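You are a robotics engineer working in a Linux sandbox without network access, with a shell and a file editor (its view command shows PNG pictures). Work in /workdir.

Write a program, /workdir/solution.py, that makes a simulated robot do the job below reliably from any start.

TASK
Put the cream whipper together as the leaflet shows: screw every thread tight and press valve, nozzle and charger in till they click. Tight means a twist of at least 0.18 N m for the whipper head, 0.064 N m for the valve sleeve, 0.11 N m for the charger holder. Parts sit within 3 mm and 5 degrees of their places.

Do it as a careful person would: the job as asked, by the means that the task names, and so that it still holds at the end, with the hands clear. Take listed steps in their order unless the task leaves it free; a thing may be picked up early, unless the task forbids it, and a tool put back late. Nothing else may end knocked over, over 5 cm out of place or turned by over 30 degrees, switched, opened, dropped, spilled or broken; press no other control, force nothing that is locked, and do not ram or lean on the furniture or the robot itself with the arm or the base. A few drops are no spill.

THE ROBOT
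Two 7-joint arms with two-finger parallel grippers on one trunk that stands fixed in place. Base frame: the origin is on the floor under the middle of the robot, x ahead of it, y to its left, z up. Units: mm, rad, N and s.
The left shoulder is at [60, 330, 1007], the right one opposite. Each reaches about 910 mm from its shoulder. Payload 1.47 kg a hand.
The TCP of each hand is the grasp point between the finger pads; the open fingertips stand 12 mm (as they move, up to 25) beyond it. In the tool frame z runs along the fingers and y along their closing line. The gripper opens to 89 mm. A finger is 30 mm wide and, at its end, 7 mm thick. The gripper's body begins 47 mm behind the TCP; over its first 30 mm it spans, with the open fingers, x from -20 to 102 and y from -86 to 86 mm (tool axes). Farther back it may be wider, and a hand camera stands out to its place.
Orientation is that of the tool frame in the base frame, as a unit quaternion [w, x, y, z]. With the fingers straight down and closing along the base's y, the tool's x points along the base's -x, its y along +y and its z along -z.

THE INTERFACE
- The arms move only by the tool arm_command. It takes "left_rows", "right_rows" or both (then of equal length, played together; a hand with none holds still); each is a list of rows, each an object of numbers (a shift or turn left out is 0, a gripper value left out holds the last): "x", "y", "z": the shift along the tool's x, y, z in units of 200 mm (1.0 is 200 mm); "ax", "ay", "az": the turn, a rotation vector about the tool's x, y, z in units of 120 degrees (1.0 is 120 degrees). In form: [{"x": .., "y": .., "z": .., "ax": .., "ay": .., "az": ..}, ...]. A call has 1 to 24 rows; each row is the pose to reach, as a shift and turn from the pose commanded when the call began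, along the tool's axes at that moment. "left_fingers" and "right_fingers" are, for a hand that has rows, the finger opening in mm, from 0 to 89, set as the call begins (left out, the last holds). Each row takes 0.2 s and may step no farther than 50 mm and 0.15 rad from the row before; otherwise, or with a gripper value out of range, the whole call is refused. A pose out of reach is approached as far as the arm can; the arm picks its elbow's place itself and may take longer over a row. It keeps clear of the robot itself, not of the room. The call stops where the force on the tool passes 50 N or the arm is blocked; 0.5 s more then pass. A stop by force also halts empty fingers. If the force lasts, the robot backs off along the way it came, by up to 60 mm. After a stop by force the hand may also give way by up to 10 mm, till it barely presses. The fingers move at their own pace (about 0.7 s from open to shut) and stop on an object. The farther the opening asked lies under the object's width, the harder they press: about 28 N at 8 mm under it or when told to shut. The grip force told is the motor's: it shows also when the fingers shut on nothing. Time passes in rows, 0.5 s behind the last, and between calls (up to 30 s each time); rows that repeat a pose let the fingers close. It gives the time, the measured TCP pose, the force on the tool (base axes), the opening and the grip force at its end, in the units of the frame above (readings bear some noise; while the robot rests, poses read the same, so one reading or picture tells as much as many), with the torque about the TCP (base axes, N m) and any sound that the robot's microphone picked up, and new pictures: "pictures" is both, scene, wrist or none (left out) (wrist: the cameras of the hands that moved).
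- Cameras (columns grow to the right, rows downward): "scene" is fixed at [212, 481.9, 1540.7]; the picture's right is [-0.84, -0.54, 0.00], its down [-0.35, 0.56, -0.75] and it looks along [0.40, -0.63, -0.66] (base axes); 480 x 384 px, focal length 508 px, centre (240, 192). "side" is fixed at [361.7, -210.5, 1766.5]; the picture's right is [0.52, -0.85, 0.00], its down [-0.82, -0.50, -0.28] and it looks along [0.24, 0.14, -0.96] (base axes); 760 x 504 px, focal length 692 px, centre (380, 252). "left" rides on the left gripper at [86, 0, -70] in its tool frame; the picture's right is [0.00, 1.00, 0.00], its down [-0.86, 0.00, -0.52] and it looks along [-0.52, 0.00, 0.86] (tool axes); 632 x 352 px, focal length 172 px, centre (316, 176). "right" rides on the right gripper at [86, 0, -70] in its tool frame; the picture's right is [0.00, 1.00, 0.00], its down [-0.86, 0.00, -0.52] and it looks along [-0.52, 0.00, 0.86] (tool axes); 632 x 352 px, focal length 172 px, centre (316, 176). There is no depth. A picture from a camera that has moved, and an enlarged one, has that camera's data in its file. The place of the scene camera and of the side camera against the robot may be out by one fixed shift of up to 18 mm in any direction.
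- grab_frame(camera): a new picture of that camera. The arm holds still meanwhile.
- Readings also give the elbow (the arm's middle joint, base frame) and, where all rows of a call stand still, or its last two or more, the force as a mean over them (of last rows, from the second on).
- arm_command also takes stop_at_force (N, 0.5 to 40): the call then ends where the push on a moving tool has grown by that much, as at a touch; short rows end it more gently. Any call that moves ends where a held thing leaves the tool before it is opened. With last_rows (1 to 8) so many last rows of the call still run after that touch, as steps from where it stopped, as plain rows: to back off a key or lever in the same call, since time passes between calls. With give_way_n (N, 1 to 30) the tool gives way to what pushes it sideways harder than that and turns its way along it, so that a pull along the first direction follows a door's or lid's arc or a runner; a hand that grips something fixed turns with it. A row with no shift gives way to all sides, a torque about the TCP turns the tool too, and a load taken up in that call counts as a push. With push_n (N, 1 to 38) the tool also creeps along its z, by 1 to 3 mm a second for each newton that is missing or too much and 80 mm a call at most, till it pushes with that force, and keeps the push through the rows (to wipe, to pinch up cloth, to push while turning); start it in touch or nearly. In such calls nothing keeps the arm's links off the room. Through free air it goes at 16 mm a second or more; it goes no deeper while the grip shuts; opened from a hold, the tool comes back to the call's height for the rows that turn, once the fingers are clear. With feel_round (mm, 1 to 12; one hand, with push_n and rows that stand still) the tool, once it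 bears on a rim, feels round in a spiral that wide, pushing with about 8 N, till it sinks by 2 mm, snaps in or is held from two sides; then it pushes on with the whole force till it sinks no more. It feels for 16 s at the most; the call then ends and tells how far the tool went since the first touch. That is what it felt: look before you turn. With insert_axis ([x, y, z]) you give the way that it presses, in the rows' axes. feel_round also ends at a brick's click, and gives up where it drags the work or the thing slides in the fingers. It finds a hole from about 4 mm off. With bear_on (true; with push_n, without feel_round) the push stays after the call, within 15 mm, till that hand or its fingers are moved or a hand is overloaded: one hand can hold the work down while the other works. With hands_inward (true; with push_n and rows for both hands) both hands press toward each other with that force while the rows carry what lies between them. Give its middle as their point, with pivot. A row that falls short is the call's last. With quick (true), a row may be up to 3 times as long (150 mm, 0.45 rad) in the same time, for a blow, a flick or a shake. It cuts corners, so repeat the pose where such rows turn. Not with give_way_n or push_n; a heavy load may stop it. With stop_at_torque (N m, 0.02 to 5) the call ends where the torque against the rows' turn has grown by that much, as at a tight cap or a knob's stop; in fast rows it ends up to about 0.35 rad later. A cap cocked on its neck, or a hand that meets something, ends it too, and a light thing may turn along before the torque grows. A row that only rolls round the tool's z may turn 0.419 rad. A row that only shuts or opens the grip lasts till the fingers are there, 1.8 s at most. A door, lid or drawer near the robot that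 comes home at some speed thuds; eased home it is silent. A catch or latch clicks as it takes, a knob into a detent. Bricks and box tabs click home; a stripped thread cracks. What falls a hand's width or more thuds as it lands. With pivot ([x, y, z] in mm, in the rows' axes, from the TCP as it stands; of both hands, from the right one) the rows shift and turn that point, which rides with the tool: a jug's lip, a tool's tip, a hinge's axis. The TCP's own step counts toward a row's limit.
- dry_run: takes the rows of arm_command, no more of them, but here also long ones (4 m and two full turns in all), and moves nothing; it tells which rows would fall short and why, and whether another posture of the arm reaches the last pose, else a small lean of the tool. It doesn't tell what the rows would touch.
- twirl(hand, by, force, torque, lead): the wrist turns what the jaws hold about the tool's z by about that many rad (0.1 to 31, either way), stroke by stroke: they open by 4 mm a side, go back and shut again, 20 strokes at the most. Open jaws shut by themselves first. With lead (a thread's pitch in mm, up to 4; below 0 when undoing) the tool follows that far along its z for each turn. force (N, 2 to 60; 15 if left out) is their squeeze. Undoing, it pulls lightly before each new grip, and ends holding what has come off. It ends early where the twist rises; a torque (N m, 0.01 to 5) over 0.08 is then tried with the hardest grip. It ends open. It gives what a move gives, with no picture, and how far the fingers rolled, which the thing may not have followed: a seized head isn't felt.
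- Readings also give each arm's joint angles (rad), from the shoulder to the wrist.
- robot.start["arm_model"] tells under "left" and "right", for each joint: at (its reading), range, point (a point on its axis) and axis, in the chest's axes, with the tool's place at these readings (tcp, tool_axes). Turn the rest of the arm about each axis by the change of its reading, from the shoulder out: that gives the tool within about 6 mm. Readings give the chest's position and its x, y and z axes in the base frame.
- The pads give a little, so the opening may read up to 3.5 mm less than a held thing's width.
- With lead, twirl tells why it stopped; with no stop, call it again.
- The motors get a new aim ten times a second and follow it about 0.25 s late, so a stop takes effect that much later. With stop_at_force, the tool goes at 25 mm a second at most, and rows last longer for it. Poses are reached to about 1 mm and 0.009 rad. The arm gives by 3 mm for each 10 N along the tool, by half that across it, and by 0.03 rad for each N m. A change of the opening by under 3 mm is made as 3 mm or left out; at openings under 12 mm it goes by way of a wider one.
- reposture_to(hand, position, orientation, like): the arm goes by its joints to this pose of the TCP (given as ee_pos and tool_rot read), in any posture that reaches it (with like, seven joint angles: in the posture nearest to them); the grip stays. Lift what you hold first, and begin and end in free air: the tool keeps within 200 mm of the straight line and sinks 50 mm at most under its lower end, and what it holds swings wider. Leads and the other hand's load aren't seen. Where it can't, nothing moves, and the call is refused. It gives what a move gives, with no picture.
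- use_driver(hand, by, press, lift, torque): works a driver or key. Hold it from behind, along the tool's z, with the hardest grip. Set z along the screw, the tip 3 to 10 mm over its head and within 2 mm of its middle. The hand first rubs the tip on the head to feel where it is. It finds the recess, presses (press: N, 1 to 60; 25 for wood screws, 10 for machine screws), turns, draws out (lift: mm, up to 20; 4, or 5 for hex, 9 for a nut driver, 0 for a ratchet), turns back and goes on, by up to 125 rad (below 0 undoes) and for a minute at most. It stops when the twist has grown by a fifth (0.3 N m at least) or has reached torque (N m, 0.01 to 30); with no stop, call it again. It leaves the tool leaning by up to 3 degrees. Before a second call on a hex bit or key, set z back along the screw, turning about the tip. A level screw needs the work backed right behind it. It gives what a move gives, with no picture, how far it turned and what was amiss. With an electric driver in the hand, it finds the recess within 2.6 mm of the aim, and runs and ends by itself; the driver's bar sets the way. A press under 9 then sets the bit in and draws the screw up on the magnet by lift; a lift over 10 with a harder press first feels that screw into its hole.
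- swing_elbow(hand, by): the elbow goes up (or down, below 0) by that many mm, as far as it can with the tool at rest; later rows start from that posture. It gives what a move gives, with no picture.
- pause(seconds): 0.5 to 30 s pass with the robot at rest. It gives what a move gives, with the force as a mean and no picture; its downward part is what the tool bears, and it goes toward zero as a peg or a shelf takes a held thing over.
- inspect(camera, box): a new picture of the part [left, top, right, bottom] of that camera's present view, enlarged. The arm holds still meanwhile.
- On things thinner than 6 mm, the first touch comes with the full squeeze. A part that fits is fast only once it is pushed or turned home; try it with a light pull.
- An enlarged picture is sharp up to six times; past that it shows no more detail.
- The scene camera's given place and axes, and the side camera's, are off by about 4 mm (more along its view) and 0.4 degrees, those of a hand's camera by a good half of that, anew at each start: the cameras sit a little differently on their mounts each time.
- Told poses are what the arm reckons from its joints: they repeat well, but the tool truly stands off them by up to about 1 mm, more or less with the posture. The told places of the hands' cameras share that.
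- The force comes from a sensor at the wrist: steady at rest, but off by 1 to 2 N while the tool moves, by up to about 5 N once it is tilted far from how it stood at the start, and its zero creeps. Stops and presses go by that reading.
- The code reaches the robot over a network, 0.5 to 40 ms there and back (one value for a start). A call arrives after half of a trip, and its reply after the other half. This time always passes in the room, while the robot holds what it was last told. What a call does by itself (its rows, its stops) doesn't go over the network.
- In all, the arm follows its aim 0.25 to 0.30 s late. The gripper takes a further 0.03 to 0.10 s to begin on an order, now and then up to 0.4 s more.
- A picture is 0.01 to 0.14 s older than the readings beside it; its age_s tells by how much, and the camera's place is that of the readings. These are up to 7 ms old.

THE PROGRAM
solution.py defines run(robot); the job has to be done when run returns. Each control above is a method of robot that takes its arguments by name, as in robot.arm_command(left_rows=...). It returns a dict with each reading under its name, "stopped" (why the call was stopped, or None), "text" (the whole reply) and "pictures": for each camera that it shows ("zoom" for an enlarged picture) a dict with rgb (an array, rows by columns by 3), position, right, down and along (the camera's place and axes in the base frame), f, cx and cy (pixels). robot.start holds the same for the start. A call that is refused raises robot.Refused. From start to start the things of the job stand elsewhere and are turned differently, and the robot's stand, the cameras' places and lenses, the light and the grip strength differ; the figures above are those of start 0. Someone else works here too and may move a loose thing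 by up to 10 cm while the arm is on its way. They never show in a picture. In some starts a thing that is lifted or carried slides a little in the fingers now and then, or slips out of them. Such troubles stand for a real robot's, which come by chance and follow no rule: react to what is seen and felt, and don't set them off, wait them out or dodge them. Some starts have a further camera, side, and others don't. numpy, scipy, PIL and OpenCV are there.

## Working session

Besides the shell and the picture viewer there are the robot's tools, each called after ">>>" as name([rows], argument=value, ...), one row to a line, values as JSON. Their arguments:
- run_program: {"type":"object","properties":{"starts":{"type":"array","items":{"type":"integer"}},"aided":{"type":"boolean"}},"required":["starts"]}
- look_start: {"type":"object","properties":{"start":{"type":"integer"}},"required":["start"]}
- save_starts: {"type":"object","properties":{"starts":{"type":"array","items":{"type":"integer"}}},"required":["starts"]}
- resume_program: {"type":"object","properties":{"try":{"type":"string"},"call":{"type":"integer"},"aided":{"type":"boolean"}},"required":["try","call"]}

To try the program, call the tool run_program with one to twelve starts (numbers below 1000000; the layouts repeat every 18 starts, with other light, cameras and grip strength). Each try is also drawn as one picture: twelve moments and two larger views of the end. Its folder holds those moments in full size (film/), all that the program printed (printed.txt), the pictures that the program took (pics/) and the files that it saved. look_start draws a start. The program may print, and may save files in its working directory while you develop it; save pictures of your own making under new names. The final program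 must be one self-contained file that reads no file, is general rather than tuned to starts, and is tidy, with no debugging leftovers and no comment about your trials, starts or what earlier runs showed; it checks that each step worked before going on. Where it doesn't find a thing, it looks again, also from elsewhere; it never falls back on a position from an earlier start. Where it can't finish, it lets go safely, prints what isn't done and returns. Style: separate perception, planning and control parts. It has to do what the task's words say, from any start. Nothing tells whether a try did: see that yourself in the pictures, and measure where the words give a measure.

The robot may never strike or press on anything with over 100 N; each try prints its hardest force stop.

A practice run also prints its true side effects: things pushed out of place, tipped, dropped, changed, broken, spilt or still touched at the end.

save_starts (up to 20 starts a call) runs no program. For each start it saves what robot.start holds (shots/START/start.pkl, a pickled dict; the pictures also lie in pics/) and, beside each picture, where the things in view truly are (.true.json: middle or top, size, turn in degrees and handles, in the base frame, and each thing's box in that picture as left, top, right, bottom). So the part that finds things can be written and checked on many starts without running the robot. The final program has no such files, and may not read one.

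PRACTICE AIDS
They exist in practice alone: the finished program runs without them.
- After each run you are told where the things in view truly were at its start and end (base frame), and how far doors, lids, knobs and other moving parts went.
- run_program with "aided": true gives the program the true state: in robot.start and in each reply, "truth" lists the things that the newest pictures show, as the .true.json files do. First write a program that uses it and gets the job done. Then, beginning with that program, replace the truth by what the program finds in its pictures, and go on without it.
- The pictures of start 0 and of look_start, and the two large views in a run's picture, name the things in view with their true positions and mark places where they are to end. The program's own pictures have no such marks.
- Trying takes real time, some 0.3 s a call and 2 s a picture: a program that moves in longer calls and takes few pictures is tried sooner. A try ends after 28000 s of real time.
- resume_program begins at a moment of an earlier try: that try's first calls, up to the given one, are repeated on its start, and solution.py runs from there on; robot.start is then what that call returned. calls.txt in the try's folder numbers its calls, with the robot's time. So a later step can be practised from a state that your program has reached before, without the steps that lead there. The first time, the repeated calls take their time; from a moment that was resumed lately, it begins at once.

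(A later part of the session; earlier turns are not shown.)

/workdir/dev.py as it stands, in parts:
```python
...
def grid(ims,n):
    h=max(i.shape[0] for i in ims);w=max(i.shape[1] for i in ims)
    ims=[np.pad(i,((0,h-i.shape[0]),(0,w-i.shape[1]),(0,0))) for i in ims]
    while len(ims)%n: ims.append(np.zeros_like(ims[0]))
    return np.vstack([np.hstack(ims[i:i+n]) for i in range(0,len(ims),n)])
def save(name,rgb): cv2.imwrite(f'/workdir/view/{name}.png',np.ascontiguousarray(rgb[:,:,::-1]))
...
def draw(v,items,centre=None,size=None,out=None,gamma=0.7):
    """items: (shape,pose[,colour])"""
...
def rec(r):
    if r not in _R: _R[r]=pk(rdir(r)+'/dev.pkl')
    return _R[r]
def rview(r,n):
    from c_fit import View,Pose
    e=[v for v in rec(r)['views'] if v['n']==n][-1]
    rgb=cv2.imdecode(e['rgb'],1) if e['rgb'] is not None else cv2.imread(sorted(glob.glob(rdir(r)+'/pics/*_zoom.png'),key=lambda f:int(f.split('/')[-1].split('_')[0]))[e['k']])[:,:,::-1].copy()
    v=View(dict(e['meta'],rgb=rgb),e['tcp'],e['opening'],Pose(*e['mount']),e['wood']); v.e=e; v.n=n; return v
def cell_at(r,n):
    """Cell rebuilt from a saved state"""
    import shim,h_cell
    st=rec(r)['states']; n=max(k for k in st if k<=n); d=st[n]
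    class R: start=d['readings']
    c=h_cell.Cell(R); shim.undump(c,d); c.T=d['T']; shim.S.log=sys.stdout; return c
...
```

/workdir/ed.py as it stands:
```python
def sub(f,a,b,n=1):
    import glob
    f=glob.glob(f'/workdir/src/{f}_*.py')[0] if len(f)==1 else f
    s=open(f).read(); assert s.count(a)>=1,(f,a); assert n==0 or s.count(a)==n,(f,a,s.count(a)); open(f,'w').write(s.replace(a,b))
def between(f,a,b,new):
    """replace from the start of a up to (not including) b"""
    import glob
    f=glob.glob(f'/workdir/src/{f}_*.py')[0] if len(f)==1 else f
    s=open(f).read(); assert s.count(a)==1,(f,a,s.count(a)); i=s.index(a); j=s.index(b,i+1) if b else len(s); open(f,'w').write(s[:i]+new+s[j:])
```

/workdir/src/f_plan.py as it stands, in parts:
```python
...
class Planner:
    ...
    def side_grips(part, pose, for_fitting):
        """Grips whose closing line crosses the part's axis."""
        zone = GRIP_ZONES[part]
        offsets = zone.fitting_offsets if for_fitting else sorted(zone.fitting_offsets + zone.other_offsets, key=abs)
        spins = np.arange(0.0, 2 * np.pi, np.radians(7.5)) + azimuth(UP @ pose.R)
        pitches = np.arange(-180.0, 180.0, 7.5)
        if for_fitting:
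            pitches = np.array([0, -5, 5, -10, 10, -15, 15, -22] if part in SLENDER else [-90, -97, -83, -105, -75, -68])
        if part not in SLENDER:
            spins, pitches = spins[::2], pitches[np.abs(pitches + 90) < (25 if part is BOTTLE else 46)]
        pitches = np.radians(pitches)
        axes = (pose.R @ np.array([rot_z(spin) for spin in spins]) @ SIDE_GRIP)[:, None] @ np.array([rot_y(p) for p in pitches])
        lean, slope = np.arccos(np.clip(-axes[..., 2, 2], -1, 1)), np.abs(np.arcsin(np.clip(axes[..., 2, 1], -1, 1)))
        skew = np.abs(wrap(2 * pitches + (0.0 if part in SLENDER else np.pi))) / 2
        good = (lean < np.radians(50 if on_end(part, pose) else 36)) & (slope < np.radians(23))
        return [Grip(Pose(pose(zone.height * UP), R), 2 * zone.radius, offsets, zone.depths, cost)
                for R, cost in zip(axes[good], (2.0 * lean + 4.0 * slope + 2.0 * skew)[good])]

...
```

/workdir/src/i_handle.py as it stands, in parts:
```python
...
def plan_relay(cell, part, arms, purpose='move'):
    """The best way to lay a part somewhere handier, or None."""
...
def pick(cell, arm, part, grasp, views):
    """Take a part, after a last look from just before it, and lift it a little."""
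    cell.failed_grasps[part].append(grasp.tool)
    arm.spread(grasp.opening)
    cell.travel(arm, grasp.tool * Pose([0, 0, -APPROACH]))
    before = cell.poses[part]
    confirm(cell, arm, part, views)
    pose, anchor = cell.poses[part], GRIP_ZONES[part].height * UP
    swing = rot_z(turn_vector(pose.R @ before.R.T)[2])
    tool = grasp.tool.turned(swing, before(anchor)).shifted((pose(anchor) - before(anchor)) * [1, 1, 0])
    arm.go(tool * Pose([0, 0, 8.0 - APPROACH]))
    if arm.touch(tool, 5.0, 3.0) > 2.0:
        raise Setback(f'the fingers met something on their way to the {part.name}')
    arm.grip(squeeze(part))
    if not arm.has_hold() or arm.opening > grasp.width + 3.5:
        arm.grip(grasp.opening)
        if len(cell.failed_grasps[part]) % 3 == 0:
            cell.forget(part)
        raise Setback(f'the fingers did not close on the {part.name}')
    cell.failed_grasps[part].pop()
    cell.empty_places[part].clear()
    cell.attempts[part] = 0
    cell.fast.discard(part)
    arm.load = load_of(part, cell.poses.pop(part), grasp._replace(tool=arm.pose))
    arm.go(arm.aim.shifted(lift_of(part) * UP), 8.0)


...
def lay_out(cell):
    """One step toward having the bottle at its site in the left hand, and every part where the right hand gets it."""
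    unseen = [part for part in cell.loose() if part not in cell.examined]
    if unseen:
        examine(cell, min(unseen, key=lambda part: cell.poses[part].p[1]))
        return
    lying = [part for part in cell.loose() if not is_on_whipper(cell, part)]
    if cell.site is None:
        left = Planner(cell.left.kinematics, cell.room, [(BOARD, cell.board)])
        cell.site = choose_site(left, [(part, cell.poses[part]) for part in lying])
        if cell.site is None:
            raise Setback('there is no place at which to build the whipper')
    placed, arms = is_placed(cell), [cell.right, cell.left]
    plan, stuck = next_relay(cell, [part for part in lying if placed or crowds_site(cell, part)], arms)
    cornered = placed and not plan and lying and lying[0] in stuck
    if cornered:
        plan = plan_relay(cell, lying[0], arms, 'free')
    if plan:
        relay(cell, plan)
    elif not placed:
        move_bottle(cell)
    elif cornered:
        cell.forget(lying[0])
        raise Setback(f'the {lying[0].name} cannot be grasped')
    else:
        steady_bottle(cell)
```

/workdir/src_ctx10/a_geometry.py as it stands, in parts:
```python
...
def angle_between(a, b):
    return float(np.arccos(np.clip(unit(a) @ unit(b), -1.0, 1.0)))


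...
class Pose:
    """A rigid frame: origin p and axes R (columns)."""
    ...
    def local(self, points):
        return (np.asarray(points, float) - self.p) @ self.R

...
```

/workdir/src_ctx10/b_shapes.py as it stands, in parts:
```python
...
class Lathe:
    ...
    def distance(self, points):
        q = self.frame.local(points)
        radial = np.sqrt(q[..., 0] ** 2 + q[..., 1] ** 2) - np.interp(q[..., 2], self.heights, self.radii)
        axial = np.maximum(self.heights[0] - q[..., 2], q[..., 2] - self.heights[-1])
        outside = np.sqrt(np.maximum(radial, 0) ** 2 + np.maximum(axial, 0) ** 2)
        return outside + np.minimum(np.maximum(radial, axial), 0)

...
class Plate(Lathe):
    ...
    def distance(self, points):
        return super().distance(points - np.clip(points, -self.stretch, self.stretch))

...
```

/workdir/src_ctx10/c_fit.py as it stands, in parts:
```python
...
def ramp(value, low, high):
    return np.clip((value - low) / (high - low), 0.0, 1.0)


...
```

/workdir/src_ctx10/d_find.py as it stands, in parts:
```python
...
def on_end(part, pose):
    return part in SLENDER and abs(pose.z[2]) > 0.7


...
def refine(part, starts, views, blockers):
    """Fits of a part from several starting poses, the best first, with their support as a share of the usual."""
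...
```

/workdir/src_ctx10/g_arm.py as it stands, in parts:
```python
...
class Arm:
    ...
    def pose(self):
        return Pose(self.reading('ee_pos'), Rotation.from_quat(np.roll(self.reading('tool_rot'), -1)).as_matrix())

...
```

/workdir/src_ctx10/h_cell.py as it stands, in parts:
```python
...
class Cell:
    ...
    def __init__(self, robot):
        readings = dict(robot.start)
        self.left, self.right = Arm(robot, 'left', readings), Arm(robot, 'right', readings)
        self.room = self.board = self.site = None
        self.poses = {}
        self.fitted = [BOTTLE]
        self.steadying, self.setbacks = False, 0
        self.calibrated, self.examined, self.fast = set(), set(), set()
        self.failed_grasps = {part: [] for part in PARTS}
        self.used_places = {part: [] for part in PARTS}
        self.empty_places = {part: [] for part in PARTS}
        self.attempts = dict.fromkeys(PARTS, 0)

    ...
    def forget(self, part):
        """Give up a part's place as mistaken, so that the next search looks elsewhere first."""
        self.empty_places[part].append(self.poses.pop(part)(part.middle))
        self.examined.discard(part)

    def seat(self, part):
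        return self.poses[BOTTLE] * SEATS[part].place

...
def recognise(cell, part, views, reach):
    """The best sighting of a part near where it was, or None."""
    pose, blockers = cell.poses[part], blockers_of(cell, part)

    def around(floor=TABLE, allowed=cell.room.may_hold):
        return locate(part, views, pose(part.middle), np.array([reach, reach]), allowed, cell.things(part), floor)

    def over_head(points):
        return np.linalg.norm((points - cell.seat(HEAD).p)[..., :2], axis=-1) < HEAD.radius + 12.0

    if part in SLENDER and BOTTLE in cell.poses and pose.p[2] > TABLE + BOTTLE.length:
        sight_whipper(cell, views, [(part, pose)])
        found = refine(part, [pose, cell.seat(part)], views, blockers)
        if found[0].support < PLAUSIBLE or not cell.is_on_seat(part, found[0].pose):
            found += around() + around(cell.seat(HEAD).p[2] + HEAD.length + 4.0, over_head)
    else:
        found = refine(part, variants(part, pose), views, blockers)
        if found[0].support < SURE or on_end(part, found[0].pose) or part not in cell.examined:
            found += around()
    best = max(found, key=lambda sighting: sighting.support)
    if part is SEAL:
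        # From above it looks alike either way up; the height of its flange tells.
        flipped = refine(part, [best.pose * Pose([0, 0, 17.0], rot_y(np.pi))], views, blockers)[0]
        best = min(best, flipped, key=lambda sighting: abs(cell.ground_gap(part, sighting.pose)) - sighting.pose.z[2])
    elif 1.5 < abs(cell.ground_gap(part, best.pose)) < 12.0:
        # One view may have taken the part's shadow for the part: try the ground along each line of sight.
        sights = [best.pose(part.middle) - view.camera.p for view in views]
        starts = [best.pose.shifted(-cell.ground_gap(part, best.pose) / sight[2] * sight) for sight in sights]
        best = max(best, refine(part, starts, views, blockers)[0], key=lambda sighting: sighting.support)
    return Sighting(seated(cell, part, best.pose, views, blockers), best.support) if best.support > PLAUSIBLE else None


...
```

```bash
cd /workdir && cat src/d_find.py | sed -n 1,175p; cat > /tmp/v.py <<'E'
from dev import *
from j_job import *
r='055_start91'; ims=[]
for k,name,ns,P in rec(r)['fits']:
    if ns in([405,410],[412,415],[426,428]):
        q=Pose(*P); ims+=[draw(v,[(VALVE,q)],q.p,90*v.f/v.camera.local(q.p)[2],280) for v in (rview(r,n) for n in ns)]
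save('a',grid(ims,4))
E
PYTHONPATH=. python /tmp/v.py
```

```text
from c_fit import *
# ---8<---
# ============================================================================ perception: finding things

Sighting = namedtuple('Sighting', 'pose support')
Mark = namedtuple('Mark', 'colour height middle_height masks')
TURNS = np.linspace(0, 2 * np.pi, 24, endpoint=False)

# The support that a part in plain view gets; shiny and black parts show their edges less well.
USUAL_SUPPORT = {BOTTLE: 0.62, SEAL: 0.95, HEAD: 0.78, VALVE: 0.93, SLEEVE: 0.7, NOZZLE: 0.9, CHARGER: 0.83, HOLDER: 0.73}
SURE, PLAUSIBLE, FAINT = 0.75, 0.52, 0.38


def finger_outline(view, side):
    """The tip, the inner edge and the outer edge of one open finger."""
    edges = [((15, 3, -1.6), (15, 6, -1.6), (0, 0, 1), 0.5), ((11, 0.4, -1), (-11, 0.4, -1), (0, -1, 0), 2.0),
             ((15, 7.5, -2), (15, 7.5, -18), (0, 1, 0), 2.0)]
    root, mirror = np.array([0, view.opening / 2, finger_tip(view.opening)]), np.array([1, side, 1])
    rows = np.vstack([segment((root + a) * mirror, (root + b) * mirror, out * mirror, spacing, False)
                      for a, b, out, spacing in edges])
    points, tangents = view.tool(rows[:, :3]), rows[:, 3:6] @ view.tool.R.T
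    normal = unit(np.cross(tangents, points - view.camera.p))
    normal *= np.sign(np.sum(normal @ view.tool.R * rows[:, 6:9], axis=1))[:, None]
    return Outline(points, tangents, normal, rows[:, 9] > 0, np.full(len(rows), COLOURS.index('black')))


def calibrate_mount(views):
    """The camera's true place on the hand, from a picture of each finger, and how well the fingers show."""
    mount = CAMERA_MOUNT
    outlines = [finger_outline(view, side) for view, side in zip(views, (1, -1))]
    for reach in (7.0, 4.0, 2.0, 1.0):
        motion = settle(outlines, views, views[0].camera.p, reach, spread(10.0, 1e-5), np.zeros(6))
        mount = mount.shifted(-motion[:3] @ views[0].tool.R)
        for view in views:
            view.camera = view.tool * mount
    marks = [edge_strengths(view, outline, np.linspace(-0.2, 0.2, 3)).max(axis=1) > 0.3
             for view, outline in zip(views, outlines)]
    return mount, float(np.mean(marks))


def level_map(views, grid, measure):
    """A measure of the tones at grid points, averaged over the views that see them."""
    seen = [view.sees(grid) for view in views]
    total = sum(measure(view.tone_at(grid)) * mask for view, mask in zip(views, seen))
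    return (total / np.maximum(sum(seen), 1)).astype(np.float32)


def saturation(tone):
    return tone[..., 0] + tone[..., 1]


def find_table(views):
    """Where the table's top begins (x) and where it ends on the left (y)."""
    def border(profiles):
        step = ndimage.convolve1d(profiles, [1.0] * 4 + [0.0] + [-1.0] * 4, axis=0, mode='nearest')
        return int(np.percentile(step, 35, axis=1).argmax())
    grid = level_grid((460.0, -120.0), (150.0, 240.0), 1.5, TABLE)
    front = grid[border(level_map(views, grid, saturation)), 0, 0]
    grid = level_grid((front + 130.0, 280.0), (120.0, 200.0), 1.5, TABLE)[:, ::-1]
    return front, grid[0, border(level_map(views, grid, saturation).T), 1]


def find_grey_edge(views, centre, half_size, length):
    """The frame at the middle of a straight stretch along which the wood gives way to something grey behind it."""
    best, spacing = [], 2.0
    for yaw in np.radians(np.arange(-8.0, 8.5, 1.0)):
        grid = Pose(np.r_[centre, 0.0], rot_z(yaw))(level_grid((0.0, 0.0), half_size, spacing, TABLE + 3.0))
        grey = ramp(-level_map(views, grid, saturation), 0.05, 0.3)
        step = ndimage.convolve1d(grey, [1.0] * 5 + [0.0] + [-1.0] * 5, axis=0, mode='nearest')
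        score = ndimage.uniform_filter1d(step, int(length / spacing), axis=1, mode='constant')
        place = grid[np.unravel_index(score.argmax(), score.shape)]
        best.append((score.max(), Pose(place - 3.0 * UP, rot_z(yaw))))
    return max(best, key=lambda entry: entry[0])[1]


def fit_level(shape, pose, views, reaches, blockers=()):
    """Refine the pose of a thing that stands flat on the table."""
    return fit(shape, pose, views, reaches, spread((reaches[0], reaches[0], 0.05), (1e-4, 1e-4, 0.01 * reaches[0])),
               blockers, 3.0)


def find_back_row(views, front, left):
    """The poses of the scale and of the leaflet's lower edge, which stands to its right."""
    leaflet = find_grey_edge(views, (front + 300.0, left - 450.0), (90.0, 320.0), 2 * LEAFLET_HALF_WIDTH)
    leaflet = fit_level(LEAFLET, leaflet * LEAFLET_SLOPE, views, (20.0, 10.0, 4.0)) * LEAFLET_SLOPE.inverse()
    end = leaflet.p[1] + LEAFLET_HALF_WIDTH
    scale = find_grey_edge(views, (front + 300.0, (left + end) / 2), (90.0, max(left - end, 40.0) / 2), 150.0)
    return fit_level(SCALE, scale * Pose([104.0, 0, 0]), views, (16.0, 8.0, 4.0)), leaflet


def find_board(views, centre, half_size):
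    """The parts board, by its four straight sides."""
    best, spacing = [], 2.0
    half = BOARD.solids[0].half[:2]
    for yaw in np.radians(np.arange(-12.0, 13.0, 2.0)):
        frame = Pose(np.r_[centre[:2], 0.0], rot_z(yaw))
        grid = frame(level_grid((0.0, 0.0), half_size + half, spacing, TABLE + 10.0))
        bright, score = level_map(views, grid, lambda tone: tone[..., 2]), 1.0
        for axis in (0, 1):
            edge = ndimage.maximum_filter1d(np.minimum(np.abs(np.gradient(bright, axis=axis)), 0.06), 2, axis)
            side = ndimage.uniform_filter1d(edge, int(2 * half[1 - axis] / spacing), 1 - axis)
            for sign in (1, -1):
                score = score * np.roll(side, sign * int(round(half[axis] / spacing)), axis)
        rim = (half / spacing).astype(int)
        inner = score[rim[0]:-rim[0], rim[1]:-rim[1]]
        place = grid[tuple(np.unravel_index(inner.argmax(), inner.shape) + rim)]
        best.append((inner.max(), Pose(place - 10.0 * UP, frame.R)))
    return fit_level(BOARD, max(best, key=lambda entry: entry[0])[1], views, (6.0, 3.0, 2.0))


def peaks(score, count, radius):
    """The highest separate peaks of a map."""
    score, found = score * (score == ndimage.maximum_filter(score, 2 * radius + 1)), []
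    while len(found) < count and score.max() > 0.1:
        row, column = np.unravel_index(score.argmax(), score.shape)
        found.append((row, column))
        score[max(row - radius, 0):row + radius + 1, max(column - radius, 0):column + radius + 1] = 0.0
    return found


def match(image, inside):
    """How well a colour map is filled inside a mask and empty just around it."""
    around = ndimage.binary_dilation(inside, iterations=4) & ~ndimage.binary_dilation(inside)
    return cv2.filter2D(image, -1, (inside / inside.sum() - 0.8 * around / around.sum()).astype(np.float32),
                        borderType=cv2.BORDER_CONSTANT)


def marks_of(part, patch, upset):
    """What shows of a part from straight above, for each way in which it usually rests, or rests when upset."""
    body, marker = part.solids[0], part.solids[-1 if part is BOTTLE else 0]
    lying = Mark(part.colour, part.radius, part.radius,
                 [(R, body.distance(patch @ R + part.middle) < 0) for R in (align(UP, heading(yaw)) for yaw in TURNS)])
    standing = Mark(marker.colour, part.length, part.length / 2,
                    [(np.eye(3), marker.distance(patch + (marker.heights[-1] - 0.01) * UP) < 0)])
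    if part is HEAD:
        bosses = Shape('bosses', *part.solids[1:3])
        upright = Mark('gold', 36.0, 14.0, [(R, bosses.distance(patch @ R + 36.0 * UP) < 0) for R in map(rot_z, TURNS[:12])])
        return [lying, Mark('steel', 40.0, 26.0, [(rot_y(np.pi), standing.masks[0][1])])] if upset else [upright]
    if upset:
        return [lying] if part is BOTTLE else []
    return [standing, lying] if part in SLENDER else [standing]


def guesses(part, views, centre, half_size, floor, allowed, upset):
    """Rough poses of a part from its colour, seen as if from straight above."""
    spacing, found = 1.5, []
    patch = level_grid((0.0, 0.0), 2 * [spacing * np.ceil(max(part.length / 2, part.radius) / spacing + 6)], spacing, 0.0)
    for mark in marks_of(part, patch, upset):
        grid = level_grid(centre[:2], half_size, spacing, floor + (0.0 if part is BOTTLE else 4.0) + mark.height)
        image = level_map(views, grid, lambda tone: likeness(tone)[..., COLOURS.index(mark.colour)])
        scores = np.array([match(image, inside) for _, inside in mark.masks])
        for row, column in peaks(scores.max(axis=0) * allowed(grid), 3, 8):
            R = mark.masks[scores[:, row, column].argmax()][0]
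            middle = grid[row, column] + (mark.middle_height - mark.height) * UP
            found.append((scores[:, row, column].max(), Pose(middle - R @ part.middle, R)))
    return [pose for score, pose in found if score > 0.55 * max(score for score, _ in found)]


def on_end(part, pose):
    return part in SLENDER and abs(pose.z[2]) > 0.7


def overturned(part, pose):
    return part not in SLENDER and pose.z[2] < 0.5


def levelled(part, pose):
    """A pose with its tilt set to the one at which the part rests on a level top, if that is close to it."""
    rises = np.array([1.0, -1.0, 0.0] + [-0.158] * (part is NOZZLE))
    rise = rises[np.abs(np.arcsin(rises) - np.arcsin(np.clip(pose.z[2], -1, 1))).argmin()]
    level = pose.turned(align(pose.z, rise * UP + np.sqrt(1 - rise ** 2) * heading(azimuth(pose.z))), pose(part.middle))
    return level if np.abs(level(part.skin) - pose(part.skin))[:, 2].max() < 2.4 else pose


def variants(part, pose):Traceback (most recent call last):
  File "/tmp/v.py", line 1, in <module>
    from dev import *
  File "/workdir/dev.py", line 1, in <module>
    import pickle,json,glob,numpy as np,cv2
ModuleNotFoundError: No module named 'cv2'
```

View /workdir/view/a.png

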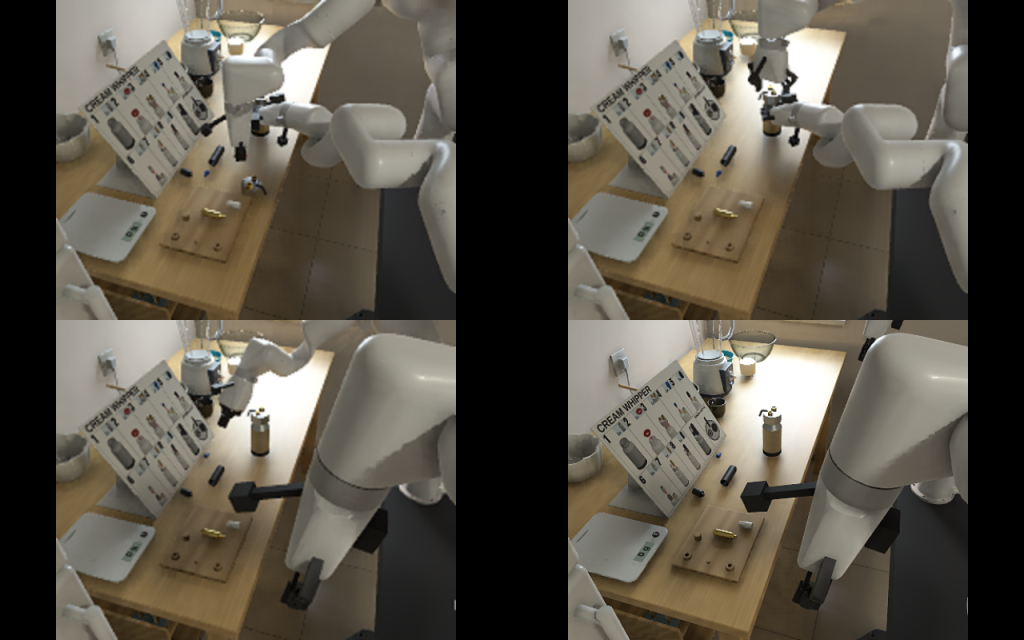

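```bash
cd /workdir && cp /tmp/v.py v.py && python v.py; sed -n 175,261p src/d_find.py; sed -n 95,193p src/c_fit.py
```

```text
def variants(part, pose):
    """Poses that look much like a pose, to be told apart by fitting each."""
    middle, lying = pose(part.middle), abs(pose.z[2]) < 0.7
    poses = [pose]
    if lying or part in SLENDER:
        poses.append(pose.turned(turn(np.pi * (UP if lying else heading(0.0))), middle))
    if part is HEAD:
        poses = [pose * Pose([0, 0, 0], rot_z(yaw)) for pose in poses for yaw in TURNS[::2]]
    elif part is SEAL:
        poses += [pose.turned(turn(0.45 * heading(yaw)), middle) for yaw in TURNS[::6]]
    elif part in SLENDER and lying:
        poses += variants(part, Pose(middle - part.radius * UP))
    return poses


def wrong_way_round(pose, views):
    """From 0 to 1: how much the holder's ends speak against a pose. Its mouth is dark, its top is not."""
    doubts = [0.0]
    for view, (height, sign) in itertools.product(views, ((0.0, -1.0), (HOLDER.length, 1.0))):
        eye = pose.local(view.camera.p) - height * UP
        if sign * unit(eye)[2] > 0.28 and view.sees(pose(height * UP)):
            face = np.vstack([radius * circle(radius, 2.0) for radius in (3.0, 6.0)])
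            wall = [HOLDER.radius * heading(azimuth(eye) + angle) - sign * depth * UP
                    for angle in np.linspace(-0.9, 0.9, 7) for depth in (8.0, 12.0, 16.0, 20.0)]
            face, wall = (view.tone_at(pose(np.add(points, height * UP)))[:, 2] for points in (face, wall))
            doubts.append(ramp(sign * (np.percentile(wall, 15) - np.percentile(face, 25) - 0.55), 0.0, 0.5))
    return max(doubts)


def credit(part, pose, views):
    """How likely a pose is: parts do not sink into the table and seldom stand on end on it."""
    height = pose(part.skin)[:, 2].min() - TABLE
    doubt = 0.3 * ramp(-height, 3.5, 8.0) + 0.18 * (on_end(part, pose) and height < 50.0)
    return 1.0 - doubt - (0.3 * wrong_way_round(pose, views) if part is HOLDER else 0.0)


def refine(part, starts, views, blockers):
    """Fits of a part from several starting poses, the best first, with their support as a share of the usual."""
    upset = overturned(part, starts[0])
    slack = spread((10, 10, 0.05), 1e-4) if part is BOTTLE and not upset else spread(8.0, 0.3)
    rough = [fit(part, pose, views, (14.0, 9.0, 4.0) if upset else (7.0, 4.0), slack, blockers, 3.0) for pose in starts]
    rough.sort(key=lambda pose: -support(part, pose, views, blockers, 3.0))
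    fine = [fit(part, pose, views, (4.0, 2.0, 1.5), slack, blockers) for pose in rough[:4]]
    rated = [Sighting(pose, credit(part, pose, views) * support(part, pose, views, blockers) / USUAL_SUPPORT[part])
             for pose in fine]
    return sorted(rated, key=lambda sighting: -sighting.support)


def locate(part, views, centre, half_size, on_table, others, floor=TABLE):
    """Sightings of a part on a level rectangle, the best first; others are the things already known."""
    def vacant(points):
        apart = [shape.distance(pose.local(points)) > 0.6 * min(part.radius, part.length / 2) for shape, pose in others]
        return np.all([on_table(points)] + apart, axis=0)
    blockers = [(shape, pose) for shape, pose in others if shape.radius > 25.0]
    found = []
    for upset in (False, True):
        if not any(sighting.support > SURE for sighting in found):
            for guess in guesses(part, views, centre, half_size + upset * part.length / 2, floor, vacant, upset):
                found += [sighting for sighting in refine(part, variants(part, guess), views, blockers)
                          if vacant(sighting.pose(part.middle))]
    return sorted(found, key=lambda sighting: -sighting.support)


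def find_in_hand(part, held, view):
    """A part's pose in the frame of the tool that holds it; it may have slid or swung between the pads."""
    tool, anchor = view.tool, held(part.middle)
    shape = Squashed(part, tool.R[:, 1], view.opening + 1.0) if part is SEAL else part
    firm, loose = (spread((4.0, 0.4, 2.0), (0.01, swing, 0.15 if part is HEAD else 0.01), tool.R) for swing in (0.01, 0.15))
    swung = [held.turned(rot_y(swing), anchor) for swing in np.linspace(-1.4, 1.4, 9)]
    starts = [(held, firm, 1.0)] + [(held.shifted(slide), firm, 0.93) for slide in ([-7, 0, 0], [7, 0, 0], [0, 0, 5])]
    starts += [(pose.shifted([x, 0, z]), loose, 0.6 if x or z else 0.74)
               for pose, x, z in itertools.product(swung, (0, -8, 8), (0, -11, 11))]
    fits = [fit(shape, tool * start, [view], (4.0, 2.0, 1.0), slack) for start, slack, _ in starts]
    heights = np.linspace(0.0, part.length, 25)
    thick = heights[np.interp(heights, part.solids[0].heights, part.solids[0].radii) > min(view.opening / 2, part.radius) - 0.4]

    def is_pinched(pose):
        axis = tool.local(pose(thick[:, None] * UP))
        return np.any((np.abs(axis[:, 0]) < 17.0) & (axis[:, 2] < finger_tip(view.opening)))

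    marks = [trust * is_pinched(pose) * support(shape, pose, [view]) for pose, (_, _, trust) in zip(fits, starts)]
    best = fits[int(np.argmax(marks))]
    # One picture says little of depth: a shift along the line of sight counts only as far as one across it bears it out.
    sight, shift = unit(tool(anchor) - view.camera.p), best(part.middle) - tool(anchor)
    limit = 0.3 + np.linalg.norm(np.cross(sight, shift))
    best = best.shifted((np.clip(shift @ sight, -limit, limit) - shift @ sight) * sight)
    return Sighting(tool.inverse() * best, max(marks))
def level_grid(centre, half_size, spacing, height):
    """Points of a level rectangle; rows run along x, columns along y."""
    xs, ys = (c + np.arange(-half, half + 1e-6, spacing) for c, half in zip(centre, half_size))
    return np.stack(np.broadcast_arrays(xs[:, None], ys[None], height), -1)


def stitch(whole, tiles):
    """Join enlarged tiles into one picture, evening out their exposures against the whole frame."""
    corners = np.array([[-tile['cx'], -tile['cy']] for tile in tiles])
    origin = corners.min(0)
    height, width = tiles[0]['rgb'].shape[:2]
    places = np.round(corners - origin).astype(int)
    rgb = np.zeros((places[:, 1].max() + height, places[:, 0].max() + width, 3), np.float32)
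    filled = np.zeros(rgb.shape[:2], bool)
    for tile, (u, v) in zip(tiles, places):
        k = whole['f'] / tile['f']
        left, top = whole['cx'] - k * tile['cx'], whole['cy'] - k * tile['cy']
        same = cv2.getRectSubPix(whole['rgb'], (int(k * width), int(k * height)),
                                 (left + k * width / 2 - 0.5, top + k * height / 2 - 0.5))
        rgb[v:v + height, u:u + width] = tile['rgb'] * same.mean() / max(tile['rgb'].mean(), 1.0)
        filled[v:v + height, u:u + width] = True
    rgb[~filled] = cv2.dilate(rgb, np.ones((5, 5)))[~filled]
    return dict(tiles[0], rgb=np.clip(rgb, 0, 255).astype(np.uint8), cx=-origin[0], cy=-origin[1])


def visible(outline, view, blockers=()):
    """The piece of an outline that a view shows; blockers are (shape, pose) pairs that may hide it."""
    keep = view.sees(outline.points)
    for shape, pose in blockers:
        keep &= ~shape.hides(pose.local(outline.points), pose.local(view.camera.p))
    return Outline(*(column[keep] for column in outline))


def edge_strengths(view, outline, offsets):
    """For each outline point, how much like its edge the picture looks at each outward offset (mm)."""
    pixel = np.linalg.norm(outline.points - view.camera.p, axis=1)[:, None, None] / view.f
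    width = np.maximum(1.7 * pixel, 0.3) * outline.outward[:, None]
    places = outline.points[:, None] + offsets[:, None] * outline.outward[:, None]
    inner, outer = (np.mean([view.tone_at(places + side * width + shift * outline.tangents[:, None])
                             for shift in (-0.7, 0.0, 0.7)], axis=0) for side in (-1, 1))
    step = np.linalg.norm((inner - outer) / (0.25, 0.3, 0.7), axis=-1)
    own = np.take_along_axis(likeness(inner) - likeness(outer), outline.colour[:, None, None], -1)[..., 0]
    own = np.where(outline.crease[:, None], np.abs(own), own)
    return step * (0.6 + np.clip(own, -0.4, 0.6))


def settle(outlines, views, centre, reach, slack, drift):
    """The small motion (shift, turn about centre) that best lays outlines on the pictures' edges.

    slack holds the motion's expected spread, a 6 x 6 matrix of its columns; drift is the motion made so far.
    """
    offsets = np.linspace(-reach, reach, 41)
    strength = np.vstack([edge_strengths(view, outline, offsets) for view, outline in zip(views, outlines)])
    before, middle, after = strength[:, :-2], strength[:, 1:-1], strength[:, 2:]
    peaks = np.where((middle >= before) & (middle > after), np.tanh(middle / 0.8), 0.0)
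    places = offsets[1:-1] + 0.025 * reach * (after - before) / np.maximum(2 * middle - before - after, 1e-6)
    lever = np.vstack([np.c_[o.outward, np.cross(o.points - centre, o.outward)] for o in outlines])
    stiffness, motion, rows = np.linalg.inv(slack @ slack.T), np.zeros(6), np.arange(len(lever))
    for spread in reach * np.array([1.0, 0.7, 0.5, 0.35, 0.25, 0.2]):
        appeal = peaks / (1 + ((places - (lever @ motion)[:, None]) / spread) ** 2)
        best = appeal.argmax(axis=1)
        weight = appeal[rows, best] ** 2 / (spread + 0.3) ** 2
        motion = np.linalg.solve(lever.T * weight @ lever + stiffness,
                                 lever.T * weight @ places[rows, best] - stiffness @ drift)
    return motion


def spread(shift, tilt, axes=np.eye(3)):
    """Slack for a fit: spreads of shift (mm) and turn (rad) along the given axes."""
    return np.kron(np.eye(2), axes) * np.r_[np.broadcast_to(shift, 3), np.broadcast_to(tilt, 3)]


def fit(shape, pose, views, reaches, slack, blockers=(), spacing=1.5):
    """Refine a pose so that the shape's edges lie on the pictures' edges."""
    drift, middle = np.zeros(6), getattr(shape, 'middle', np.zeros(3))
    for reach in reaches:
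        pairs = [(visible(shape.outline(pose, view.camera.p, spacing), view, blockers), view) for view in views]
        pairs = [(outline, view) for outline, view in pairs if len(outline.points) > 3]
        if not pairs:
            break
        motion = settle(*zip(*pairs), pose(middle), reach, slack, drift)
        pose, drift = pose.turned(turn(motion[3:]), pose(middle)).shifted(motion[:3]), drift + motion
    return pose


def support(shape, pose, views, blockers=(), spacing=1.5):
    """From 0 to 1: how well the pictures bear out the shape's edges and colours at a pose."""
    marks, count = [], 0
    for view in views:
        whole = shape.outline(pose, view.camera.p, spacing)
        outline = visible(whole, view, blockers)
        if len(outline.points) > 3:
            count += len(whole.points)
            edge = np.tanh(edge_strengths(view, outline, np.linspace(-0.6, 0.6, 5)).max(axis=1) / 0.8)
            inner, outer = (likeness(view.tone_at(outline.points + side * outline.outward)) for side in (-2.2, 2.2))
            own = np.where(outline.crease, 1.0, (inner - outer)[np.arange(len(edge)), outline.colour])
            marks.append(np.sqrt(edge) * (0.25 + 0.75 * ramp(own, 0.0, 0.6)) * ramp(edge, 0.05, 0.25))
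    marks = np.concatenate(marks) if marks else np.zeros(1)
    return float(marks.sum() / max(len(marks), 0.5 * count, 1.0))
```

View /workdir/view/a.png

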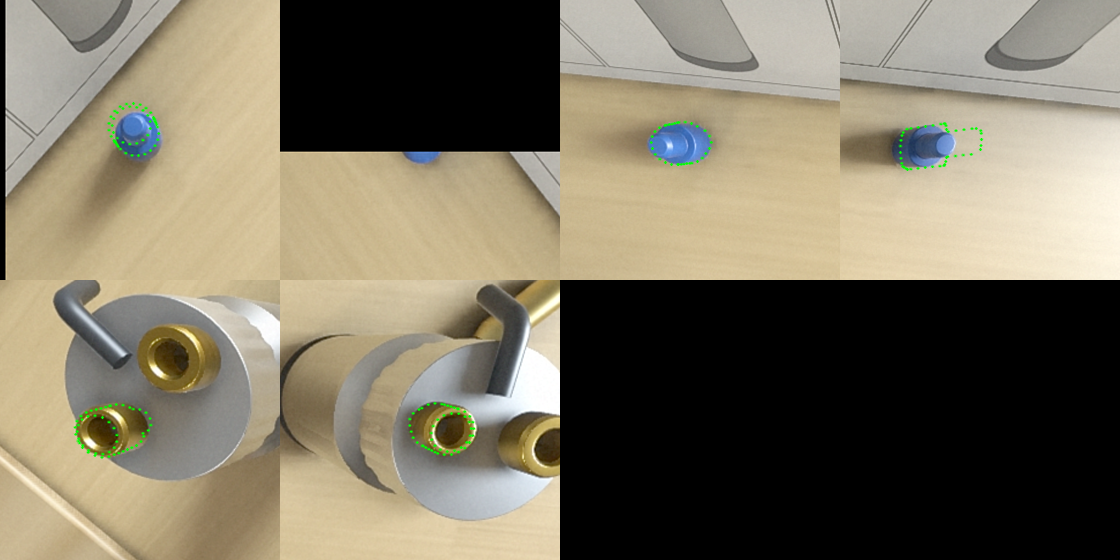

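```bash
cd /workdir && cat > e.py <<'E'
from ed import *
sub('d','''    """How likely a pose is: parts do not sink into the table and seldom stand on end on it."""
    height = pose(part.skin)[:, 2].min() - TABLE
    doubt = 0.3 * ramp(-height, 3.5, 8.0) + 0.18 * (on_end(part, pose) and height < 50.0)
''','''    """How likely a pose is: parts do not sink into the table and seldom stand up from it."""
    height = pose(part.skin)[:, 2].min() - TABLE
    doubt = 0.3 * ramp(-height, 3.5, 8.0) + 0.18 * ramp(abs(pose.z[2]), 0.3, 0.5) * (part in SLENDER and height < 50.0)
''')
sub('h','''            found += around() + around(cell.seat(HEAD).p[2] + HEAD.length + 4.0, over_head)
''','''            found += around() + around(cell.seat(HEAD).p[2] + HEAD.length + 4.0, over_head)
        found = [sighting for sighting in found if HEAD.distance(cell.seat(HEAD).local(sighting.pose(part.middle))) > -3.5]
''')
sub('h','''    best = max(found, key=lambda sighting: sighting.support)
''','''    best = max(found, key=lambda sighting: sighting.support, default=Sighting(pose, 0.0))
''')
sub('f','''        good = (lean < np.radians(50 if on_end(part, pose) else 36)) & (slope < np.radians(23))
        return [Grip(Pose(pose(zone.height * UP), R), 2 * zone.radius, offsets, zone.depths, cost)
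''','''        steepest, depths = (50, zone.depths + (1.0, -1.5)) if on_end(part, pose) else (36, zone.depths)
        good = (lean < np.radians(steepest)) & (slope < np.radians(23))
        return [Grip(Pose(pose(zone.height * UP), R), 2 * zone.radius, offsets, depths, cost)
''')
sub('i','''        if len(cell.failed_grasps[part]) % 3 == 0:
            cell.forget(part)
''','''        cell.doubt(part)
''')
sub('i','''        cell.forget(lying[0])
''','''        cell.doubt(lying[0])
''')
sub('h','''    def seat(self, part):
''','''    def doubt(self, part):
        """Have a part looked at again; the third time its place is given up."""
        self.examined.discard(part)
        self.doubts[part] += 1
        if self.doubts[part] % 3 == 0:
            self.forget(part)

    def seat(self, part):
''')
sub('h',"self.attempts = dict.fromkeys(PARTS, 0)","self.attempts, self.doubts = dict.fromkeys(PARTS, 0), dict.fromkeys(PARTS, 0)")
E
python e.py; cat > ng.py <<'E'
from dev import *
from j_job import *
import time
def show(c,part):
    c.steadying=False
    for purpose in ('move','free'):
        t=time.time(); p=plan_relay(c,part,[c.right,c.left],purpose)
        print(part.name,c.poses[part].p,purpose,p and (p.arm.side,'cost %.1f'%p.grasp.cost,'w%.1f'%p.grasp.width,p.grasp.opening,'lean %.0f'%np.degrees(angle_between(p.grasp.tool.z,-UP)),p.grasp.tool.local(c.poses[part](part.middle)),p.rest.p),'%.0fs'%(time.time()-t))
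if __name__=='__main__':
  r='055_start91'
  c=cell_at(r,402); f=[f for f in rec(r)['fits'] if f[2]==[405,410]][0]; c.poses[VALVE]=Pose(*f[3])
  s=recognise(c,VALVE,[rview(r,n) for n in (412,415)],60.); print(s.pose(VALVE.middle),s.pose.z,s.support); c.poses[VALVE]=s.pose; show(c,VALVE)
  c=cell_at(r,423); c.poses[VALVE]=c.seat(VALVE); print(recognise(c,VALVE,[rview(r,n) for n in (426,428)],60.))
E
python ng.py; grep -A14 "#369 >>" runs/055_start88/log.txt | cut -c1-130; sed -n '/#388 >>/,/valve is fitted/p' runs/055_start88/log.txt | cut -c1-130 | head -30
```

```text
[ 777.1 -248.4  791. ] [ 0.  0. -1.] 0.792761003242745
valve [ 777.1 -248.4  802. ] move ('right', 'cost 4.5', 'w13.6', 26.6, 'lean 23', array([ 1.9, -0. , 21.8]), array([ 736. , -267.5,  786.8])) 3s
valve [ 777.1 -248.4  802. ] free ('right', 'cost 4.5', 'w13.6', 26.6, 'lean 23', array([ 1.9, -0. , 21.8]), array([ 736. , -267.5,  786.8])) 3s
    0 #0   whipper s0.66 head at [ 635.5 -289.9  920. ] tilt0 az-93
Sighting(pose=<a_geometry.Pose object at 0x7f7be34fa5d0>, support=np.float64(0.6005219621968055))
  614 #369 >> Setback: stopped in row 17 (right hand): the held thing left the tool.
  615 #370 -
  621 #374   see valve NONE [372, 374]
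  625 #378   see valve at [ 611.1 -157.5  786.7] tilt90 az15 ERR[ 0.1  0.5 -0.3] t90 s0.90 [376, 378]
  628 #380   see valve at [ 610.8 -161.2  781.1] tilt91 az13 ERR[-0.2 -3.2 -5.9] t90 s0.87 [380]
  646 #388 -
  646 #388 >> Setback: the valve cannot be grasped.
  646 #388 -
  659 #393   whipper s0.65 head at [ 633.1 -290.8  920. ] tilt0 az-111 ERR[0.1 1.2 0. ] t0 dyaw-1
  659 #393   see valve NONE [391, 393]
  664 #397   whipper s0.62 head at [ 632.7 -289.8  920. ] tilt0 az-113 ERR[-0.3  2.2  0. ] t0 dyaw-3
  664 #397   see valve at [ 610.6 -155.4  786.8] tilt90 az13 ERR[-0.4  2.6 -0.2] t90 s0.82 [395, 397]
  671 #402   see valve at [ 610.9 -158.5  786.8] tilt90 az15 ERR[-0.1 -0.5 -0.2] t90 s1.03 [400, 402]
  671 #402 -
  677 #407   see valve at [ 610.9 -158.4  786.8] tilt90 az15 ERR[-0.1 -0.4 -0.2] t90 s1.03 [404, 407]
  646 #388 >> Setback: the valve cannot be grasped.
  646 #388 -
  659 #393   whipper s0.65 head at [ 633.1 -290.8  920. ] tilt0 az-111 ERR[0.1 1.2 0. ] t0 dyaw-1
  659 #393   see valve NONE [391, 393]
  664 #397   whipper s0.62 head at [ 632.7 -289.8  920. ] tilt0 az-113 ERR[-0.3  2.2  0. ] t0 dyaw-3
  664 #397   see valve at [ 610.6 -155.4  786.8] tilt90 az13 ERR[-0.4  2.6 -0.2] t90 s0.82 [395, 397]
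  671 #402   see valve at [ 610.9 -158.5  786.8] tilt90 az15 ERR[-0.1 -0.5 -0.2] t90 s1.03 [400, 402]
  671 #402 -
  677 #407   see valve at [ 610.9 -158.4  786.8] tilt90 az15 ERR[-0.1 -0.4 -0.2] t90 s1.03 [404, 407]
  677 #407 PICK right valve cost0.0 open27 lean0
  680 #410   confirm valve at [ 610.9 -158.6  786.8] tilt90 az13 ERR[-0.1 -0.6 -0.2] t90
  687 #414   holds w13.2 f26.4
  687 #414 PUT [ 654.5 -147.   786.8]
  693 #418 -
  697 #422   see valve at [ 654.7 -147.   786.8] tilt90 az2 ERR[-0.3 -0.  -0.2] t90 s1.04 [420, 422]
  697 #422 -
  697 #422 STEADY
  702 #426   see bottle at [ 625.3 -289.1  847.5] tilt0 az-113 ERR[ 0.3 -0.1  0.5] t0 s0.76 [424, 426]
  702 #426   whipper s0.52 head at [ 633.  -291.2  920. ] tilt0 az-106 ERR[ 0.   0.8 -0. ] t0 dyaw4
  710 #431   whipper s0.65 head at [ 632.9 -291.7  920. ] tilt0 az-111 ERR[-0.1  0.3 -0. ] t0 dyaw-1
  716 #433   steady w60.8 f28.0 [ 624.4 -288.7  780. ]
  716 #433 -
  725 #438   see valve at [ 654.8 -146.6  786.8] tilt90 az1 ERR[-0.2  0.4 -0.2] t90 s1.00 [435, 438]
  725 #438 PICK right valve cost0.0 open27 lean0
  729 #442   confirm valve at [ 655.  -146.7  786.8] tilt90 az-0 ERR[-0.   0.3 -0.2] t90
  736 #446   holds w13.2 f27.0
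  747 #449   whipper s0.30 head at [ 633.2 -292.1  920. ] tilt0 az-111 ERR[ 0.2 -0.1 -0. ] t0 dyaw-1
  747 #450   inhand s0.69 valve at [ 597.8 -356.7  965.9] tilt0 az68 ERR[ 0.8 -0.7 -1.1] t0 moved [-0.8  0.3  0.2] 0.1deg 450
  756 #453   heard snap in ['push', 'lower', 'put_on']
  756 #453   lower True off [-0.1 -1.  -2.1]
```

```bash
cd /workdir && cat > e.py <<'E'
from ed import *
sub('h','''        found = [sighting for sighting in found if HEAD.distance(cell.seat(HEAD).local(sighting.pose(part.middle))) > -3.5]
''','''        found = [sighting for sighting in found if not sunk_in_head(sighting.pose)]
''')
sub('h','''    if part in SLENDER and BOTTLE in cell.poses and''','''    def sunk_in_head(seen):
        return HEAD.solids[0].distance(cell.seat(HEAD).local(seen(part.skin))).min() < -4.5

    if part in SLENDER and BOTTLE in cell.poses and''')
sub('h','''        # One view may have taken the part's shadow for the part: try the ground along each line of sight.
''','''        # One view tells no depth, or may take the part's shadow for the part: try the ground along each line of sight.
''')
sub('h','''        best = max(best, refine(part, starts, views, blockers)[0], key=lambda sighting: sighting.support)
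''','''        choices = [best, refine(part, starts, views, blockers)[0]] if len(views) > 1 else [best._replace(pose=starts[0])]
        best = max(choices, key=lambda sighting: sighting.support)
''')
E
python e.py; python ng.py | tail -2; sed -n '/#244 >>/,/#300/p' runs/055_start92/log.txt | cut -c1-130 | head -40;  sed -n '/#42[0-9]/,/valve is fitted/p' runs/055_start92/log.txt | cut -c1-130 | head -50
```

```text
    0 #0   whipper s0.66 head at [ 635.5 -289.9  920. ] tilt0 az-93
None
  383 #244 >> Setback: stopped in row 3 (right hand): the held thing left the tool.
  386 #246 -
  393 #251   see head at [612.5  -5.8 810. ] tilt0 az123 ERR[ 0.5  0.2 -0. ] t0 dyaw1 s1.02 [248, 251]
  393 #251 PICK right head cost0.1 open69 lean0
  399 #254   confirm head at [612.4  -6.1 810. ] tilt0 az123 ERR[ 0.4 -0.1 -0. ] t0 dyaw1
  406 #258   holds w56.8 f27.4
  414 #260   STOP stopped in row 7 (right hand): the held thing left the tool ['take_route', 'travel', 'put_on']
  415 #261 >> Setback: stopped in row 7 (right hand): the held thing left the tool.
  422 #264 -
  432 #269   see head NONE [266, 269]
  444 #274   see head at [ 720.6 -262.7  815.3] tilt75 az0 ERR[ 30.6 141.3  15.3] t180 dyaw140 s0.94 [271, 274]
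  457 #278   see head NONE [276, 278]
  475 #283   see head at [ 690.7 -404.3  800. ] tilt180 az74 ERR[ 0.7 -0.3  0. ] t180 dyaw3 s0.80 [280, 283]
  475 #283 >> Setback: the head is not where it was.
  475 #283 -
  493 #287   see head NONE [285, 287]
  506 #292   see head at [ 692.9 -415.8  801.4] tilt167 az3 ERR[  2.9 -11.8   1.4] t180 dyaw-76 s0.74 [289, 292]
  521 #296   see head at [ 691.4 -403.9  800. ] tilt180 az-10 ERR[1.4 0.1 0. ] t180 dyaw-6 s0.68 [294, 296]
  521 #296 -
  534 #300   see head at [ 691.7 -403.8  800. ] tilt180 az-14 ERR[ 1.7  0.2 -0. ] t180 dyaw-5 s0.66 [298, 300]
  763 #420   see valve at [520.2  74.6 796.8] tilt90 az-45 ERR[-0.8  1.6 -0.2] t90 s1.04 [418, 420]
  763 #420 PICK right valve cost0.2 open27 lean0
  769 #423   confirm valve at [520.1  74.6 796.8] tilt90 az-45 ERR[-0.9  1.6 -0.2] t90
  776 #427   holds w13.2 f27.3
  788 #430   whipper s0.35 head at [ 536.3 -366.8  920. ] tilt0 az-93 ERR[0.3 0.2 0. ] t0 dyaw1
  788 #431   inhand s0.71 valve at [ 523.7 -439.9  966.2] tilt0 az132 ERR[-0.3  2.1 -1.8] t3 moved [-0.8 -0.   0.2] 0.0deg 431
  810 #434   lower True off [-0.3 -0.4  2.3]
  813 #436 -
  826 #443   whipper s0.69 head at [ 536.1 -366.9  920.1] tilt0 az-93 ERR[0.1 0.1 0.1] t0 dyaw1
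  826 #443   see valve at [ 529.  -349.9  939.7] tilt3 az-93 ERR[ 1.   3.1 -6.3] t12 s0.83 [440, 443]
  826 #443   whipper s0.69 head at [ 536.1 -366.8  920.1] tilt0 az-93 ERR[0.1 0.2 0.1] t0 dyaw1
  826 #443 PRESS valve
  837 #448 -
  841 #453   whipper s0.69 head at [ 536.4 -366.3  920.1] tilt0 az-93 ERR[0.4 0.7 0.1] t0 dyaw1
  841 #453   see valve at [ 529.3 -349.6  939.9] tilt5 az-93 ERR[ 1.3  2.4 -6.1] t12 s0.83 [450, 453]
  841 #453   whipper s0.69 head at [ 536.4 -366.3  920.1] tilt0 az-93 ERR[0.4 0.7 0.1] t0 dyaw1
  841 #453 PRESS square
  856 #462 -
  861 #468   whipper s0.69 head at [ 536.3 -366.2  920.1] tilt0 az-93 ERR[0.3 0.8 0.1] t0 dyaw1
  861 #468   see valve at [ 528.1 -350.4  944.7] tilt2 az-93 ERR[ 0.1 -0.4  0.7] t2 s1.00 [465, 468]
  861 #468   whipper s0.70 head at [ 536.4 -366.3  920.1] tilt0 az-93 ERR[0.4 0.7 0.1] t0 dyaw1
  861 #468 PRESS valve
  872 #472   heard snap in ['press', 'fasten', 'fit_next']
  874 #473 -
  880 #479   whipper s0.69 head at [ 536.1 -366.4  920.1] tilt0 az-93 ERR[0.1 0.6 0.1] t0 dyaw1
  880 #479   see valve at [ 528.4 -350.3  941.5] tilt1 az-93 ERR[ 0.4 -0.3  0.5] t0 s1.01 [476, 479]
  880 #479   whipper s0.69 head at [ 536.2 -366.4  920.2] tilt0 az-93 ERR[0.2 0.6 0.2] t0 dyaw1
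  880 #479 >> The valve is fitted.
```

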